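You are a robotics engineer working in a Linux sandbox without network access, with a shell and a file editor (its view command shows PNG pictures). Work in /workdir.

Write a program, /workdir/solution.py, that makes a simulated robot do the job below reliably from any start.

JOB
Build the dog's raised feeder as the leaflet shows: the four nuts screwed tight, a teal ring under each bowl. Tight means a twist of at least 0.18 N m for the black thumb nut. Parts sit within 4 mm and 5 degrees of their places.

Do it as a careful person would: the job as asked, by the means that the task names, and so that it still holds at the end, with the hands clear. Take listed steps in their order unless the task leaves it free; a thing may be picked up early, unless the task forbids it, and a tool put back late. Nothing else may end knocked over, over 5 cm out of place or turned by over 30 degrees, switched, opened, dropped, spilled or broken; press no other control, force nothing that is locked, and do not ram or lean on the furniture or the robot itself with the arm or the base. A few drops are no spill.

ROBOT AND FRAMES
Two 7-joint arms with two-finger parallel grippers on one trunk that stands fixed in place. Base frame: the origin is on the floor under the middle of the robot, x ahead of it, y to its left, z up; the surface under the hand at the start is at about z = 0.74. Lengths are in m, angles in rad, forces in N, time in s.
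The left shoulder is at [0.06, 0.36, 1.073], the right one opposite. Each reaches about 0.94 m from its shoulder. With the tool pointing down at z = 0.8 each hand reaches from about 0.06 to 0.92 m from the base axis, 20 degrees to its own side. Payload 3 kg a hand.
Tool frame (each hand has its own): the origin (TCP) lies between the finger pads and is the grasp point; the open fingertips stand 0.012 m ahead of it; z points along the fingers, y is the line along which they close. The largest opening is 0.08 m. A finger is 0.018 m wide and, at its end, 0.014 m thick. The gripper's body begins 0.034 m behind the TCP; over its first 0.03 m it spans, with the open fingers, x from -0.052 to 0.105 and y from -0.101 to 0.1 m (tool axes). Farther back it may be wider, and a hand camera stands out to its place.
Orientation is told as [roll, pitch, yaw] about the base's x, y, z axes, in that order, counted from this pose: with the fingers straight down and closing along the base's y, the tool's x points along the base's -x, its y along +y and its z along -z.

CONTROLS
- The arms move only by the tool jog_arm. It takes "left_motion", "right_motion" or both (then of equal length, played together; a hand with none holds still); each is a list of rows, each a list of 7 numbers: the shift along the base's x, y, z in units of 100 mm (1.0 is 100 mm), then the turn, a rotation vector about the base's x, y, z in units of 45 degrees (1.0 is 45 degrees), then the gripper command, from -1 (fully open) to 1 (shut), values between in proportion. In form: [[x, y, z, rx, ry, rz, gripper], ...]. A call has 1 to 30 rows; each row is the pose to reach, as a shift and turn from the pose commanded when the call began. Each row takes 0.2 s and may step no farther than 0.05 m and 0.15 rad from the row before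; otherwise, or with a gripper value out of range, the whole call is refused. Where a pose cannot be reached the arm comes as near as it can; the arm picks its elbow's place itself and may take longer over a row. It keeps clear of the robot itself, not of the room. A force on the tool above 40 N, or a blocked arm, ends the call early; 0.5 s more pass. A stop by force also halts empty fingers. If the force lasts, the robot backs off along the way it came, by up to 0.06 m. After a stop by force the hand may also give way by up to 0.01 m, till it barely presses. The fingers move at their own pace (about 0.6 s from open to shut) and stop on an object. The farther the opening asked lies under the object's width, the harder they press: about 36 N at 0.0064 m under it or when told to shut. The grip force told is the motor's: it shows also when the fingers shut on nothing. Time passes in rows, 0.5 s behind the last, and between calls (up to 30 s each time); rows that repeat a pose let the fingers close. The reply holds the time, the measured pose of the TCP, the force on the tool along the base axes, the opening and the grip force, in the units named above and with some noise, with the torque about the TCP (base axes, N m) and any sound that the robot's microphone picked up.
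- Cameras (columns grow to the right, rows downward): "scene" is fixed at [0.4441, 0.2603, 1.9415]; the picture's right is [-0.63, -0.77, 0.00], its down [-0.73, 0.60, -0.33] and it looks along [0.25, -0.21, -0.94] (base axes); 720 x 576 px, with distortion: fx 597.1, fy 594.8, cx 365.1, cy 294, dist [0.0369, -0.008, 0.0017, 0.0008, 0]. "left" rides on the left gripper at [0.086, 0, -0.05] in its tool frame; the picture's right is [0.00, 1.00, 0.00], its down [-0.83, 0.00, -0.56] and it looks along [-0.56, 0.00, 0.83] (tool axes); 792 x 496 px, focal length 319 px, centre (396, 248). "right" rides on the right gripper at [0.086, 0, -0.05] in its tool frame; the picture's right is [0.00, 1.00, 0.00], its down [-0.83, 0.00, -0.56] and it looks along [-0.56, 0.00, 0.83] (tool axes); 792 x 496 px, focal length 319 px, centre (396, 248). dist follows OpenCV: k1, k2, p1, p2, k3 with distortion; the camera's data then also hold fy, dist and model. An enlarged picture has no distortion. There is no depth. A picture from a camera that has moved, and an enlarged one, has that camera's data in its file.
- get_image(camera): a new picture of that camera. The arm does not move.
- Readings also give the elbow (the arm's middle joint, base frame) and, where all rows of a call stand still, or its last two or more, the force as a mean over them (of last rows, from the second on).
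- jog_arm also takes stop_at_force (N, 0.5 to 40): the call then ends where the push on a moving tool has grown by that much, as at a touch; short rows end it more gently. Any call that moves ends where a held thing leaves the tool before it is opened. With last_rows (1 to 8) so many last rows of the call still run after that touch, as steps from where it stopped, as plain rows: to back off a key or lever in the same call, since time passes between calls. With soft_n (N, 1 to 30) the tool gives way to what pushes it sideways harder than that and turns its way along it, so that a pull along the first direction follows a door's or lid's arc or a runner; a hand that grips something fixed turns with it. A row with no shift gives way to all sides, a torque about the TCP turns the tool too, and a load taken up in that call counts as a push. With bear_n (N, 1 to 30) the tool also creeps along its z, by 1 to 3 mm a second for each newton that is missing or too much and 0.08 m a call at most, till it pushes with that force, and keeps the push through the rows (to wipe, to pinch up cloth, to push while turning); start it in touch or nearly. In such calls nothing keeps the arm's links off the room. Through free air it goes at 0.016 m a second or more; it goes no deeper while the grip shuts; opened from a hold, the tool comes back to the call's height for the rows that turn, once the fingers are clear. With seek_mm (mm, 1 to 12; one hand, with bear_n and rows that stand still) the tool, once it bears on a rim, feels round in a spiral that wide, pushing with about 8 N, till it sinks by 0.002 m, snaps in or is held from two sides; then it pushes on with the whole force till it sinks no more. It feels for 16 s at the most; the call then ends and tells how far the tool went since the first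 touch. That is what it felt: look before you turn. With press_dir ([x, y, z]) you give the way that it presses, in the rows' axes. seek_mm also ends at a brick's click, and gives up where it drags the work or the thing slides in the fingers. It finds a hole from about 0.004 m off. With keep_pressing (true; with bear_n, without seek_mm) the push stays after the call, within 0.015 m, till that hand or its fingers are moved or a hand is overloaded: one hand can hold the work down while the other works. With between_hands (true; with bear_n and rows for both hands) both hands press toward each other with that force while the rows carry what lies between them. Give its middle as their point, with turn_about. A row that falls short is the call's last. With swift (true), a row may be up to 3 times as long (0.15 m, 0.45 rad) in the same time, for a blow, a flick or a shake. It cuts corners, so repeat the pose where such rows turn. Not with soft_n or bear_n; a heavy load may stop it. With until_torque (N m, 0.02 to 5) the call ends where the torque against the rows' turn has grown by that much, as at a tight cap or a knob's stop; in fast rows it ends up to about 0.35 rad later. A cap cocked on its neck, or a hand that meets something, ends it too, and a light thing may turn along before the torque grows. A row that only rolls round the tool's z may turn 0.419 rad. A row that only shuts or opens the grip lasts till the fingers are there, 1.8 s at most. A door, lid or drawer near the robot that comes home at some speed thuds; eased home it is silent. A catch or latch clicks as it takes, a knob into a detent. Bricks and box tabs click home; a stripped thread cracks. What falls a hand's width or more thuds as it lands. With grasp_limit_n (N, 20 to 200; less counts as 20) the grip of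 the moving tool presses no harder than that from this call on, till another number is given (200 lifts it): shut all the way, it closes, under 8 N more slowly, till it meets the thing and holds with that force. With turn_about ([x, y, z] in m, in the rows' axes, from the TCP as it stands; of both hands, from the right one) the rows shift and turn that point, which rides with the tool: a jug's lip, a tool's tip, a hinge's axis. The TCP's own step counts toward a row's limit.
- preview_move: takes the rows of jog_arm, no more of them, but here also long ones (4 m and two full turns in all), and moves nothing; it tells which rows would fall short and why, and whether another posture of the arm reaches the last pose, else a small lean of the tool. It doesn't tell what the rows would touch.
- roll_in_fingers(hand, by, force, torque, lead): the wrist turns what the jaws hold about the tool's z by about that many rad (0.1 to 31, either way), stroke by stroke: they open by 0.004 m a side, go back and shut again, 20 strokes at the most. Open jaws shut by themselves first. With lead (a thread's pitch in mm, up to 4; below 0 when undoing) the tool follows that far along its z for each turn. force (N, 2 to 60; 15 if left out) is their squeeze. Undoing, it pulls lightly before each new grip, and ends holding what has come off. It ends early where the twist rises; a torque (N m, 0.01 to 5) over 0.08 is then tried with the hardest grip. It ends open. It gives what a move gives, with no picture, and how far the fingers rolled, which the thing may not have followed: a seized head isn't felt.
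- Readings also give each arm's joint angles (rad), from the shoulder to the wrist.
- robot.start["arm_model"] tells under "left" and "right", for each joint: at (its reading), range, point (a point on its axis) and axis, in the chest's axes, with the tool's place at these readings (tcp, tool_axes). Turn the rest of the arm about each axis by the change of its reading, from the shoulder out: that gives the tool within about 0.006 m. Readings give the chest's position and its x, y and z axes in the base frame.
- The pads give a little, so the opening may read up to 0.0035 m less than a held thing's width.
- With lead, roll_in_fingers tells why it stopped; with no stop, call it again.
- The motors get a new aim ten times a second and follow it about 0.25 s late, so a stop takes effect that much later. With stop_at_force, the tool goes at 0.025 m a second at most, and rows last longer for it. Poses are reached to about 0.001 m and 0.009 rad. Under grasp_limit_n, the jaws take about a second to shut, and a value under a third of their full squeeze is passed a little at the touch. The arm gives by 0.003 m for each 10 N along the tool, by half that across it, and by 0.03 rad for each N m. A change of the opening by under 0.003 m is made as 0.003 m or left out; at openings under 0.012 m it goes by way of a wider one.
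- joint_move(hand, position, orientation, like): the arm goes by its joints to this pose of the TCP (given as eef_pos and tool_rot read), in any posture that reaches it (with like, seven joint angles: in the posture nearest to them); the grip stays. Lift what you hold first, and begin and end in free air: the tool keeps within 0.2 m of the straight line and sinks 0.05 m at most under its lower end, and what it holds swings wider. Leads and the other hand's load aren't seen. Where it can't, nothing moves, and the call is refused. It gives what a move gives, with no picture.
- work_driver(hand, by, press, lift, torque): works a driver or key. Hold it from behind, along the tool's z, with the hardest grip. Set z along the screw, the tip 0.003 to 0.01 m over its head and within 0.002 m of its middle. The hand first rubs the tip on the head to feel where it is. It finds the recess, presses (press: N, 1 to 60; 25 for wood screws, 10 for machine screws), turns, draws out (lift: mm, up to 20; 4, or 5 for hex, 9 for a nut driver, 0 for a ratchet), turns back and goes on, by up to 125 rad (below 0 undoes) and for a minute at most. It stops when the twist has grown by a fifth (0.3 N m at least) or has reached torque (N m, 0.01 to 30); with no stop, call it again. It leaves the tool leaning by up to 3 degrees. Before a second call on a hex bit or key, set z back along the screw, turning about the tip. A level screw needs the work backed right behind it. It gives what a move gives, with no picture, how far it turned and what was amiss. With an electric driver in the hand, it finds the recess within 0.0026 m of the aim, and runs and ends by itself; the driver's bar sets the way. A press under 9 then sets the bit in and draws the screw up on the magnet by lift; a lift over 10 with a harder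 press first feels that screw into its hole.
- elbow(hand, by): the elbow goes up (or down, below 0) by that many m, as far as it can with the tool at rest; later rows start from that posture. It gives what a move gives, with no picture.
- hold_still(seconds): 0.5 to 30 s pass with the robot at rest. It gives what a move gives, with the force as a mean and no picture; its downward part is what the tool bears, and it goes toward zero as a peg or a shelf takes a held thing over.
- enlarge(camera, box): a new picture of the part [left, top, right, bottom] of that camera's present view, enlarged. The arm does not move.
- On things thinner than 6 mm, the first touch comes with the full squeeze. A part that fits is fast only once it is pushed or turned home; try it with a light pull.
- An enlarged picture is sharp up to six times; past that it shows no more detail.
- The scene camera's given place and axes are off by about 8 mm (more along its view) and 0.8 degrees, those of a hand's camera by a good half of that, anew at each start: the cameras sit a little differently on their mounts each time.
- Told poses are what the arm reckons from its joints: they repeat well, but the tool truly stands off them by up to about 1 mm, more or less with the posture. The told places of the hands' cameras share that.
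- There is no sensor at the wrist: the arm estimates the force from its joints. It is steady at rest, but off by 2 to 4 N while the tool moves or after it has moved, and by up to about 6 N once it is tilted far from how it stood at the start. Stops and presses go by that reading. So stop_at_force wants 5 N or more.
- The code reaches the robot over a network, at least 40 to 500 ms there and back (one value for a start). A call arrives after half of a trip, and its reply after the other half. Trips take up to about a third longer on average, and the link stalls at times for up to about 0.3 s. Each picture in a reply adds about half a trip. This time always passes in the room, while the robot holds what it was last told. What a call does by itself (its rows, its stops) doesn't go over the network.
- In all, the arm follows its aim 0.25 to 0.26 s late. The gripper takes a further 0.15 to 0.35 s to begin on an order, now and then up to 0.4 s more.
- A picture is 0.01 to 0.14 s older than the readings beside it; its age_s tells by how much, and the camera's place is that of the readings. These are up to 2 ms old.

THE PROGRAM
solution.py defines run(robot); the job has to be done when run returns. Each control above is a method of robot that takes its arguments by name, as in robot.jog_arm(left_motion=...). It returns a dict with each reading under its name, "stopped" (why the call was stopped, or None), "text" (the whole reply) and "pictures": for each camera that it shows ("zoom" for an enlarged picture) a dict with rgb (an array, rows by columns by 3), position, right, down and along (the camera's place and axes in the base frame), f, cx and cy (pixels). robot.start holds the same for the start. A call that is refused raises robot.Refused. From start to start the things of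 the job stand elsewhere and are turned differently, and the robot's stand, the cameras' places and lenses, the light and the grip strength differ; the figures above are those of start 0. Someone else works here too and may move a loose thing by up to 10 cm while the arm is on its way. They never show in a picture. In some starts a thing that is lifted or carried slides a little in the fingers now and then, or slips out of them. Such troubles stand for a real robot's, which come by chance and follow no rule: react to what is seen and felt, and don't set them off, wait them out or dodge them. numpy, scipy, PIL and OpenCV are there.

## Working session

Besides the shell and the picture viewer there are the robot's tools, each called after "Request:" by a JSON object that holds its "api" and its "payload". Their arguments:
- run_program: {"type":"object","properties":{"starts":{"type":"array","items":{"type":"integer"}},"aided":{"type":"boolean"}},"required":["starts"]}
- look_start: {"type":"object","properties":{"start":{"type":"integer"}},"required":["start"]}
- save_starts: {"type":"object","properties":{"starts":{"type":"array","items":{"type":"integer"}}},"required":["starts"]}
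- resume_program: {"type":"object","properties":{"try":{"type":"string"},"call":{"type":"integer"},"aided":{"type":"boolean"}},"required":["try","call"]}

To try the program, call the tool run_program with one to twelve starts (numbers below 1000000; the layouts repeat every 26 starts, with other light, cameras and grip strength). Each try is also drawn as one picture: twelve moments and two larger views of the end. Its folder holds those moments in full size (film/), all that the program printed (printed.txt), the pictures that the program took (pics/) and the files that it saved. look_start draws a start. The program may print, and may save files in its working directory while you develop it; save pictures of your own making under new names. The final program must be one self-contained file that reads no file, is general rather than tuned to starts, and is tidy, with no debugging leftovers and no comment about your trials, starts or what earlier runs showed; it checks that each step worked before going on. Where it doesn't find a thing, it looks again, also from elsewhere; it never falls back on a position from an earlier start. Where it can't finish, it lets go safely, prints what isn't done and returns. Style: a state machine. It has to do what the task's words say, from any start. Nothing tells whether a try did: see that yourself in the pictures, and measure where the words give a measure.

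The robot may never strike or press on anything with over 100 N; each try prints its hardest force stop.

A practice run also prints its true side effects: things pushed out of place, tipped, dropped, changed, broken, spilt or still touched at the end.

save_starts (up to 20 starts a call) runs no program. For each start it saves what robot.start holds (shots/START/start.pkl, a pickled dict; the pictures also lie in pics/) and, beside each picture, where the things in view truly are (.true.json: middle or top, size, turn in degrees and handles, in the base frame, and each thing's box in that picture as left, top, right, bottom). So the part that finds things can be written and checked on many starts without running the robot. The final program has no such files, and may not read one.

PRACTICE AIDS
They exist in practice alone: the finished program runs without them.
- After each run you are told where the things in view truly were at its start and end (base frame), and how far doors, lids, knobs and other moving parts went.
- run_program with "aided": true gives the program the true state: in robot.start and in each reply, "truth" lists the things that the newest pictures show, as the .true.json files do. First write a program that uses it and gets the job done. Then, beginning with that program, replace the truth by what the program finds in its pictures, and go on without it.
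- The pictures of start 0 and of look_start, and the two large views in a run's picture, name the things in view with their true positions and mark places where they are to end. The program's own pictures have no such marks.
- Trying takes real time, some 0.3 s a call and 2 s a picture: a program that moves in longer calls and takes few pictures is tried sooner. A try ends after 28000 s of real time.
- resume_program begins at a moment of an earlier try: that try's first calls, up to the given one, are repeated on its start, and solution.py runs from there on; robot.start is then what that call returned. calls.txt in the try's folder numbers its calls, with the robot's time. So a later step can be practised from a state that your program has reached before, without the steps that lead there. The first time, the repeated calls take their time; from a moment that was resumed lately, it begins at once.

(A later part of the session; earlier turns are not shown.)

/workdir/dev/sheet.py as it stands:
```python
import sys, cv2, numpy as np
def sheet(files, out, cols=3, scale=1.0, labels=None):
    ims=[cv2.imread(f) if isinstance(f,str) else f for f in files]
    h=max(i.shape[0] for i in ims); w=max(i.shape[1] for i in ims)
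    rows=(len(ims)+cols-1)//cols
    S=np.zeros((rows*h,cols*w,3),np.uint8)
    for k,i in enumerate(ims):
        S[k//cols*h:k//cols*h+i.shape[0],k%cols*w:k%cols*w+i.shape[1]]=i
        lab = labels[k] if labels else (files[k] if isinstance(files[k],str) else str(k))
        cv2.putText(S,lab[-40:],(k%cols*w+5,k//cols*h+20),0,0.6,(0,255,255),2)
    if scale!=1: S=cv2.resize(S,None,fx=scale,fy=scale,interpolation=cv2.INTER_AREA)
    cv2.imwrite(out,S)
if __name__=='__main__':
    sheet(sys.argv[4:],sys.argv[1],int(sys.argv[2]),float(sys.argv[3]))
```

View /workdir/dev/s1.png

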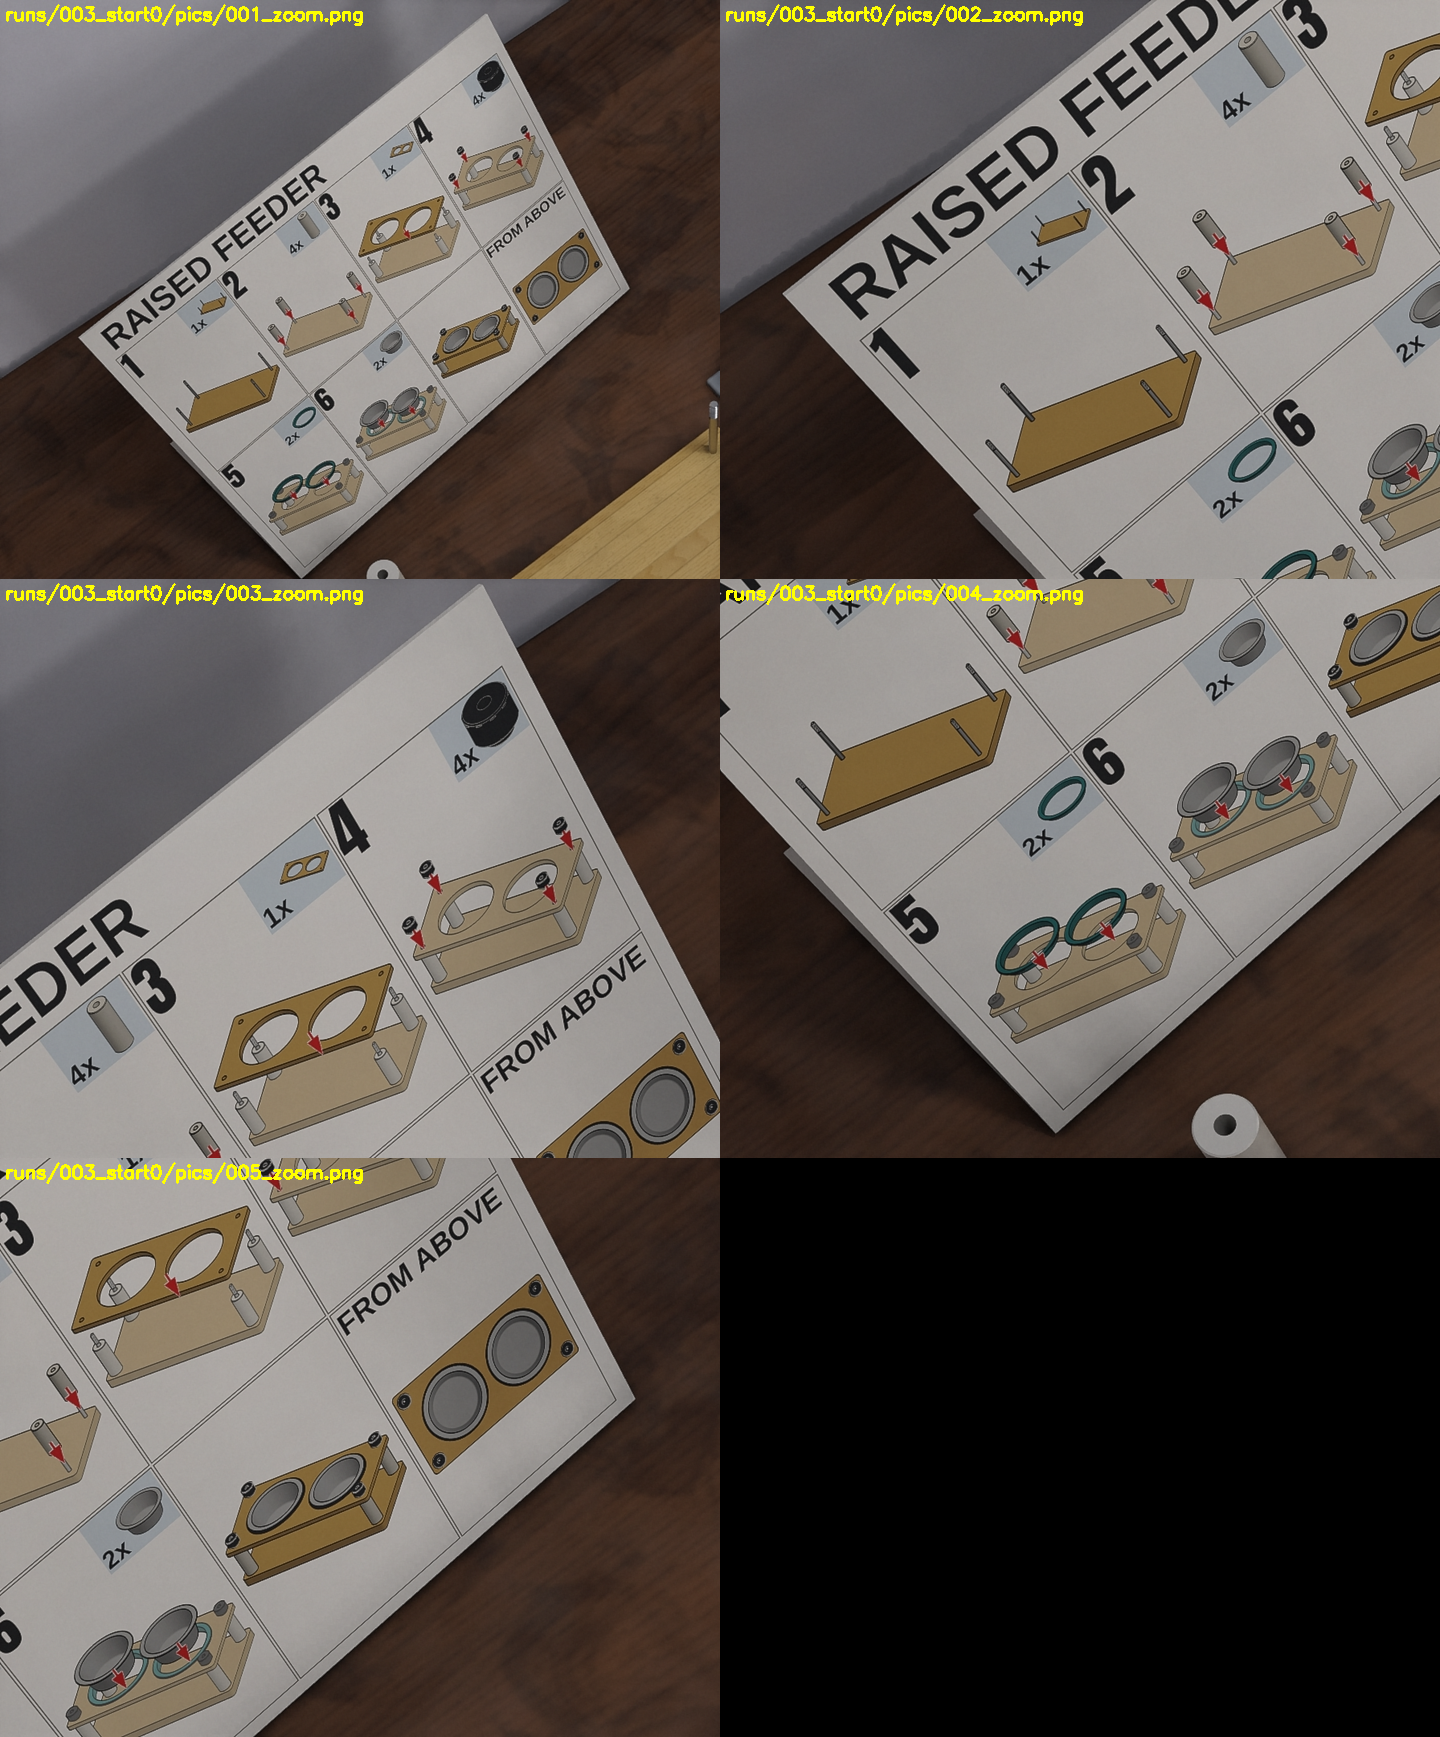

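View /workdir/dev/s2.png

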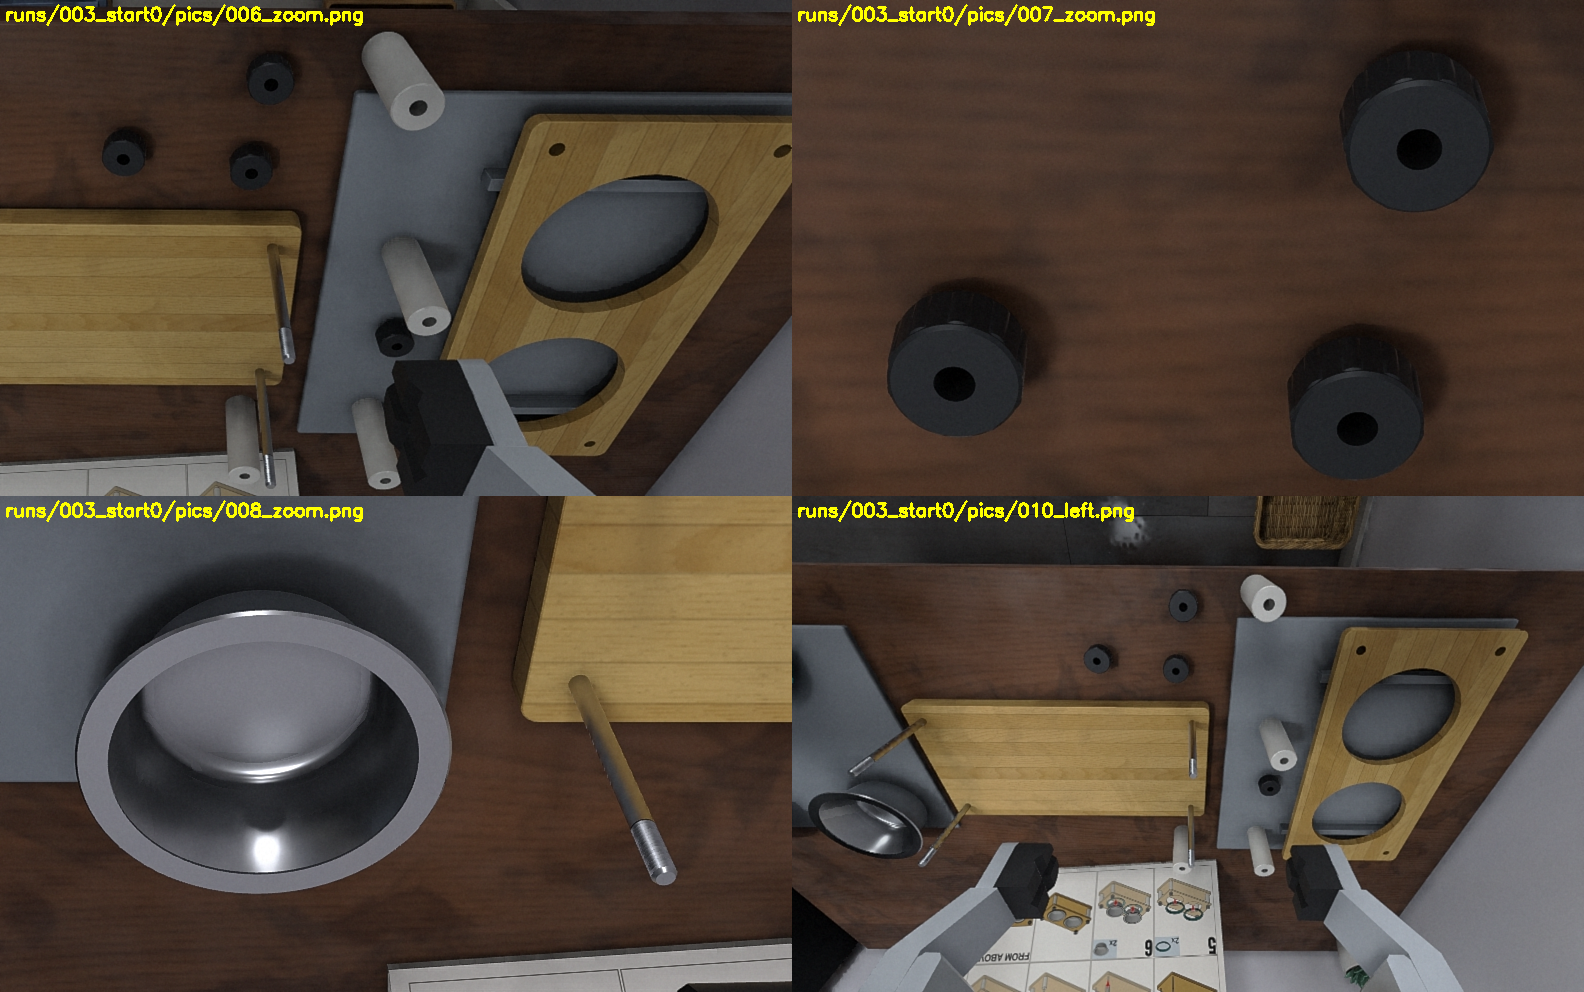

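```bash
cd /workdir; cat > dev/lib0.py <<'E'
import numpy as np, cv2, pickle
from scipy.spatial.transform import Rotation as Rot
R0=np.diag([-1.,1,-1])
def rv(v): return Rot.from_rotvec(v).as_matrix()
def Rz(a): return rv([0,0,a])
def Ry(a): return rv([0,a,0])
def tool(yaw=0,tilt=0):
    "yaw about vertical, tilt>0: fingers point forward"
    return Rz(yaw)@Ry(-tilt)@R0
D=np.radians
class Bot:
    def __init__(s,robot):
        s.r=robot; s.st=dict(robot.start); s.g={h:1-2*robot.start[h+'_width']/0.08 for h in('left','right')}; s.log=[]
        for h in s.g: s.g[h]=float(np.clip(s.g[h],-1,1))
    def up(s,r):
        s.st.update(r); return r
    def pose(s,h):
        return np.array(s.st[h+'_eef_pos']), Rot.from_euler('xyz',s.st[h+'_tool_rot']).as_matrix()@R0
    def move(s,h,p=None,R=None,g=None,step=0.04,rstep=0.12,hold=0,**kw):
        p0,Ra=s.pose(h)
        p=p0 if p is None else np.array(p,float); R=Ra if R is None else R
        if g is not None: s.g[h]=g
        d=p-p0; w=Rot.from_matrix(R@Ra.T).as_rotvec()
        n=max(1,int(np.ceil(max(np.linalg.norm(d)/step,np.linalg.norm(w)/rstep))))
        k0=0
        while k0<n:
            m=min(30-hold,n-k0)
            rows=[[*(d*k/n*10),*(w*k/n/(np.pi/4)),s.g[h]] for k in range(1,m+1)]
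            k0+=m
            if k0==n: rows+=[rows[-1]]*hold
            r=s.up(s.r.jog_arm(**{h+'_motion':[[float(x) for x in row] for row in rows]},**kw))
            if r['stopped']: print('stopped',r['stopped']); break
        return r
    def show(s,h,tag=''):
        st=s.st
        print(tag,'t',st['clock'],h,st[h+'_eef_pos'],st[h+'_tool_rot'],'F',st[h+'_contact_force'],'T',st[h+'_torque'],'w',st[h+'_width'],st[h+'_gripper_force'],'q',st[h+'_joint angles'])
        std=('clock','left_','right_','chest',"left joints allow","right joints allow")
        for l in st['text'].split('\n'):
            if not l.startswith(std): print('     |',l)
    def pic(s,h):
        return s.r.get_image(camera=h)['pictures'][h]
    def cam(s,h):
        p,R=s.pose(h)
        return dict(position=p+R@[0.086,0,-0.05],right=R@[0,1,0],down=R@[-0.8263,0,-0.5632],along=R@[-0.5632,0,0.8263],f=318.7,cx=396,cy=248)
    def zoom(s,h,P,mag=6):
        c=s.cam(h); u,v=proj(c,P)
        w,hh=792/mag/2,496/mag/2
        u=np.clip(u,w,792-w); v=np.clip(v,hh,496-hh)
        return s.r.enlarge(camera=h,box=[int(u-w),int(v-hh),int(u-w)+int(2*w),int(v-hh)+int(2*hh)])['pictures']['zoom']
    def things(s,name):
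        return [t for t in s.st['truth'] if t['name']==name]
def proj(c,P):
    d=np.asarray(P,float)-c['position']; z=d@c['along']
    return np.stack([c['cx']+c['f']*(d@c['right'])/z,c['cy']+c['f']*(d@c['down'])/z],-1)
def view_pose(P,dist,R):
    "TCP position that puts P on the camera's axis at dist"
    return np.array(P)-R@np.array([-0.5632,0,0.8263])*dist-R@np.array([0.086,0,-0.05])
E
cat > dev/e1.py <<'E'
def run(robot):
    b=Bot(robot)
    # top-down views (camera axis vertical)
    Rv=tool(0,D(-34.3))
    for h,P,dist,zs in [('left',(0.70,0.085,0.76),0.36,[(0.695,0.245,0.8),(0.835,0.245,0.8),(0.695,-0.075,0.8),(0.835,-0.075,0.8)]),
                   ('left',(0.66,0.45,0.77),0.33,[(0.603,0.413,0.772),(0.763,0.483,0.772),(0.708,0.343,0.818)]),
                   ('right',(0.65,-0.27,0.76),0.33,[])]:
        R=tool(0,D(-15))
        b.move(h,view_pose(P,dist,R),R); b.show(h)
        b.pic(h)
        for z in zs: b.zoom(h,z,4)
    b.zoom('right',(0.605,-0.254,0.755),3); b.zoom('right',(0.646,-0.444,0.755),3); b.zoom('right',(0.846,-0.197,0.78),3)
    # side views
    R=tool(0,D(40))
    b.move('right',(0.50,-0.33,0.90),R); b.show('right')
    b.move('right',(0.50,-0.33,0.82),R); b.show('right')
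    b.pic('right')
    b.zoom('right',(0.605,-0.254,0.755),2); b.zoom('right',(0.646,-0.444,0.755),2); b.zoom('right',(0.846,-0.197,0.78),4)
    b.move('left',(0.48,0.2,0.95),R); b.show('left')
    b.move('left',(0.48,0.2,0.82),R); b.show('left')
    b.pic('left')
    b.zoom('left',(0.566,0.234,0.75),4); b.zoom('left',(0.695,0.245,0.85),6); b.zoom('left',(0.695,0.245,0.77),6)
    b.move('left',(0.48,0.2,0.95),R)
    b.move('left',(0.65,0.2,0.95),tool(0,0))
    for x in np.arange(0.8,0.9,0.01):
        p,_=b.pose('left')
        d=(np.array([x,0.36,0.87])-p)*10
        print(x,robot.preview_move(left_motion=[[*map(float,d),0,0,0,-1]])['text'])
    # push the base by the near rod
    b.move('left',(0.73,0.085,0.90),tool(0,0),g=1); b.show('left')
    b.move('left',(0.765,0.0,0.90),tool(0,0),g=1); b.show('left')
    b.move('left',(0.695,0.22,0.90),tool(0,0),g=-1); b.show('left')
    b.move('left',(0.695,0.245,0.90),tool(0,0),g=-1); b.show('left')
    b.move('left',(0.695,0.245,0.84),tool(0,0),g=-1); b.show('left')
    b.pic('left')
    b.move('left',g=1,hold=4); b.show('left')
    b.pic('left')
    b.move('left',(0.695,0.235,0.84),step=0.002,stop_at_force=20); b.show('left')
    b.move('left',(0.755,0.235,0.84),step=0.004,stop_at_force=20); b.show('left')
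    b.move('left',g=-1,hold=4); b.show('left')
    b.move('left',(0.7,0.235,0.95)); b.show('left')
    b.pic('scene')
E
cat dev/lib0.py dev/e1.py > solution.py
```

```text
(no output)
```

Request:
{"api": "run_program", "payload": {"starts": [0], "aided": true}}

```text
start 0: the program ran to its end; ended at 45 s after 53 calls; force stops 0; side effects: none; picture: runs/004_start0/film.png
truly, at the start (base frame, m): feeder base middle [0.765, 0.085, 0.8], turned -90.0 degrees; feeder top middle [0.763, 0.483, 0.767], turned 0.0 degrees; white leg middle [0.903, 0.35, 0.783], turned -180.0 degrees; white leg middle [0.911, 0.233, 0.775], turned 175.0 degrees; white leg middle [0.708, 0.343, 0.783], turned -98.0 degrees; white leg middle [0.554, 0.305, 0.775], turned -89.0 degrees; teal ring middle [0.605, -0.254, 0.755], turned 96.0 degrees; small steel bowl middle [0.846, -0.197, 0.772], turned -1.0 degrees; teal ring middle [0.646, -0.444, 0.754], turned -67.0 degrees; small steel bowl middle [0.851, -0.407, 0.772], turned 162.0 degrees; black thumb nut middle [0.566, 0.234, 0.75], turned 178.0 degrees; black thumb nut middle [0.621, 0.142, 0.75], turned 121.0 degrees; black thumb nut middle [0.794, 0.352, 0.758], turned -176.0 degrees; black thumb nut middle [0.631, 0.226, 0.75], turned 25.0 degrees; grey bowl board middle [0.745, -0.275, 0.744], turned -90.0 degrees
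truly, at the end (base frame, m): feeder base middle [0.799, 0.068, 0.8], turned -98.0 degrees; feeder top middle [0.763, 0.483, 0.767], turned 0.0 degrees; white leg middle [0.903, 0.35, 0.783], turned -180.0 degrees; white leg middle [0.926, 0.231, 0.775], turned 179.0 degrees; white leg middle [0.708, 0.343, 0.783], turned -98.0 degrees; white leg middle [0.554, 0.305, 0.775], turned -89.0 degrees; teal ring middle [0.605, -0.255, 0.755], turned 96.0 degrees; small steel bowl middle [0.846, -0.199, 0.772], turned -1.0 degrees; teal ring middle [0.645, -0.445, 0.754], turned -67.0 degrees; small steel bowl middle [0.85, -0.409, 0.772], turned 162.0 degrees; black thumb nut middle [0.566, 0.234, 0.75], turned 178.0 degrees; black thumb nut middle [0.621, 0.142, 0.75], turned 121.0 degrees; black thumb nut middle [0.794, 0.352, 0.758], turned -176.0 degrees; black thumb nut middle [0.631, 0.226, 0.75], turned 25.0 degrees; grey bowl board middle [0.745, -0.277, 0.744], turned -90.0 degrees; grey parts board middle [0.763, 0.435, 0.751], turned 0.0 degrees
in reach
0.8700000000000001 left hand would fall short: row 1 (row 1: joint 1 at its end (1 is at the shoulder); short by 0.006 m and 0.0 rad; no clear posture reaches the last pose from here; it does with the tool turned by [0.367, -0.367, 0.0] rad about the base axes)
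0.8800000000000001 left hand would fall short: row 1 (row 1: joint 1 at its end (1 is at the shoulder); short by 0.018 m and 0.0 rad; no clear posture reaches the last pose from here; it does with the tool turned by [0.367, -0.367, 0.0] rad about the base axes)
0.8900000000000001 left hand would fall short: row 1 (row 1: joint 1 at its end (1 is at the shoulder); short by 0.031 m and 0.0 rad; no clear posture reaches the last pose from here; it does with the tool turned by [0.0, -0.524, 0.0] rad about the base axes)
 t 26.3 left [0.73, 0.0844, 0.8997] [0.007, 0.004, -0.001] F [-0.1, 0.4, 0.2] T [-0.18, -0.07, -0.13] w 0.0 27.8 q [-2.22, -0.892, 2.402, 1.398, 0.625, 1.098, 0.08]
 t 27.7 left [0.7644, 0.0006, 0.8999] [-0.004, -0.003, 0.003] F [-0.5, 0.5, 0.3] T [-0.16, -0.03, -0.08] w 0.0 27.9 q [-2.339, -1.15, 2.426, 0.869, 0.674, 1.302, 0.26]
 t 30.4 left [0.6963, 0.2185, 0.9004] [-0.004, -0.003, 0.002] F [-0.9, 0.7, -0.8] T [-0.21, -0.02, -0.04] w 0.0795 0.1 q [-2.18, -0.721, 2.281, 1.777, 0.663, 0.955, -0.178]
 t 31.3 left [0.695, 0.2455, 0.9002] [0.002, 0.004, 0.002] F [-0.3, 0.5, -0.2] T [-0.03, -0.04, -0.13] w 0.0795 0.1 q [-2.201, -0.716, 2.264, 1.799, 0.665, 0.956, -0.222]
 t 32.3 left [0.6946, 0.2445, 0.8397] [-0.003, -0.004, -0.007] F [0.1, -0.2, 0.2] T [-0.08, -0.01, -0.16] w 0.0795 0.0 q [-2.257, -0.803, 2.353, 1.799, 0.744, 0.859, -0.272]
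 t 34.9 left [0.6945, 0.2442, 0.8397] [-0.003, -0.004, -0.007] F [-1.0, -1.2, 0.7] T [-0.15, -0.06, -0.18] w 0.0077 35.7 q [-2.257, -0.803, 2.351, 1.801, 0.744, 0.859, -0.272]
 t 36.6 left [0.695, 0.2392, 0.8399] [0.0, -0.002, -0.004] F [-4.2, 6.6, 1.3] T [-0.01, -0.08, -0.17] w 0.0077 36.1 q [-2.248, -0.81, 2.349, 1.794, 0.744, 0.864, -0.258]
 t 40.4 left [0.7545, 0.235, 0.8386] [0.001, 0.0, -0.005] F [-3.6, 6.2, -0.1] T [-0.15, -0.02, -0.08] w 0.0077 35.9 q [-2.374, -0.96, 2.374, 1.503, 0.747, 0.99, -0.215]
 t 43.4 left [0.7545, 0.2351, 0.8386] [0.001, 0.0, -0.005] F [-0.6, 0.4, -0.1] T [-0.16, -0.02, -0.04] w 0.0795 0.0 q [-2.372, -0.96, 2.372, 1.503, 0.749, 0.99, -0.215]
 t 44.8 left [0.7008, 0.2313, 0.9511] [0.0, -0.002, -0.004] F [-1.4, 0.5, -0.7] T [-0.27, -0.13, -0.08] w 0.0795 0.1 q [-2.154, -0.668, 2.203, 1.747, 0.614, 1.047, -0.175]
```

```bash
cd /workdir; cut -c1-260 runs/004_start0/printed.txt | head -18; ls runs/004_start0/pics/*.png | xargs -n1 basename | tr '\n' ' '; P=runs/004_start0/pics; F=($(ls $P/*.png | tail -n +4)); python3 dev/sheet.py dev/s1.png 2 1 ${F[@]:0:8}; python3 dev/sheet.py dev/s2.png 2 1 ${F[@]:8:8};python3 dev/sheet.py dev/s3.png 2 1 ${F[@]:16:8}
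```

```text
 t 2.3 left [0.6513, 0.0851, 1.0294] [0.002, 0.262, 0.002] F [-0.6, 0.2, 0.0] T [-0.07, -0.11, -0.04] w 0.08 0.0 q [0.305, 0.517, 0.129, 1.415, 0.044, 1.452, 0.417]
 t 6.4 left [0.6218, 0.4488, 1.0112] [-0.002, 0.262, 0.0] F [-0.7, -0.5, 0.0] T [0.02, -0.07, -0.02] w 0.08 0.0 q [-0.068, 0.269, -0.086, 1.831, -0.016, 1.302, -0.147]
 t 8.2 right [0.6113, -0.2709, 1.001] [0.003, 0.26, 0.002] F [0.2, -0.6, 0.9] T [0.06, 0.04, 0.03] w 0.08 0.0 q [0.096, 0.248, 0.056, 1.888, 0.03, 1.262, 0.136]
 t 13.2 right [0.5002, -0.3294, 0.8999] [-0.009, -0.7, 0.005] F [-1.9, -1.5, 0.4] T [0.03, -0.37, 0.18] w 0.08 0.0 q [1.868, 0.853, -1.468, 2.695, 2.253, 0.518, -1.459]
 t 14.4 right [0.4998, -0.3304, 0.8196] [0.012, -0.696, -0.01] F [-0.8, -1.3, -0.2] T [0.07, -0.22, 0.23] w 0.08 0.1 q [1.682, 1.018, -1.197, 2.637, 2.536, 0.646, -1.55]
 t 18.1 left [0.4797, 0.1998, 0.9498] [0.007, -0.698, -0.003] F [-1.6, 1.0, -0.5] T [-0.26, -0.26, -0.16] w 0.08 0.1 q [-0.986, -0.52, 1.264, 2.827, -0.84, -0.309, 1.307]
 t 19.5 left [0.4796, 0.1999, 0.8593] [-0.005, -0.698, 0.005] F [-1.8, 1.1, 0.2] T [-0.32, -0.18, -0.21] w 0.08 0.0 q [-1.628, -0.524, 2.147, 2.845, 0.002, -0.574, 0.716]
     | left hand out of reach, approached as far as the arm can: row 3 (row 3: joint 6 at its end (1 is at the shoulder); short by 0.007 m and 0.0 rad)
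0.8 every row is in reach
0.81 every row is in reach
0.8200000000000001 every row is in reach
0.8300000000000001 every row is in reach
0.8400000000000001 every row is in reach
0.8500000000000001 every row is in reach
0.8600000000000001 every row is in reach
0.8700000000000001 left hand would fall short: row 1 (row 1: joint 1 at its end (1 is at the shoulder); short by 0.006 m and 0.0 rad; no clear posture reaches the last pose from here; it does with the tool turned by [0.367, -0.367, 0.0] rad about the base axes
0.8800000000000001 left hand would fall short: row 1 (row 1: joint 1 at its end (1 is at the shoulder); short by 0.018 m and 0.0 rad; no clear posture reaches the last pose from here; it does with the tool turned by [0.367, -0.367, 0.0] rad about the base axes
0.8900000000000001 left hand would fall short: row 1 (row 1: joint 1 at its end (1 is at the shoulder); short by 0.031 m and 0.0 rad; no clear posture reaches the last pose from here; it does with the tool turned by [0.0, -0.524, 0.0] rad about the base axes)
000_left.png 000_right.png 000_scene.png 002_left.png 003_zoom.png 004_zoom.png 005_zoom.png 006_zoom.png 009_left.png 010_zoom.png 011_zoom.png 012_zoom.png 014_right.png 015_zoom.png 016_zoom.png 017_zoom.png 021_right.png 022_zoom.png 023_zoom.png 024_zoom.png 028_left.png 029_zoom.png 030_zoom.png 031_zoom.png 051_left.png 053_left.png 060_scene.png 
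```

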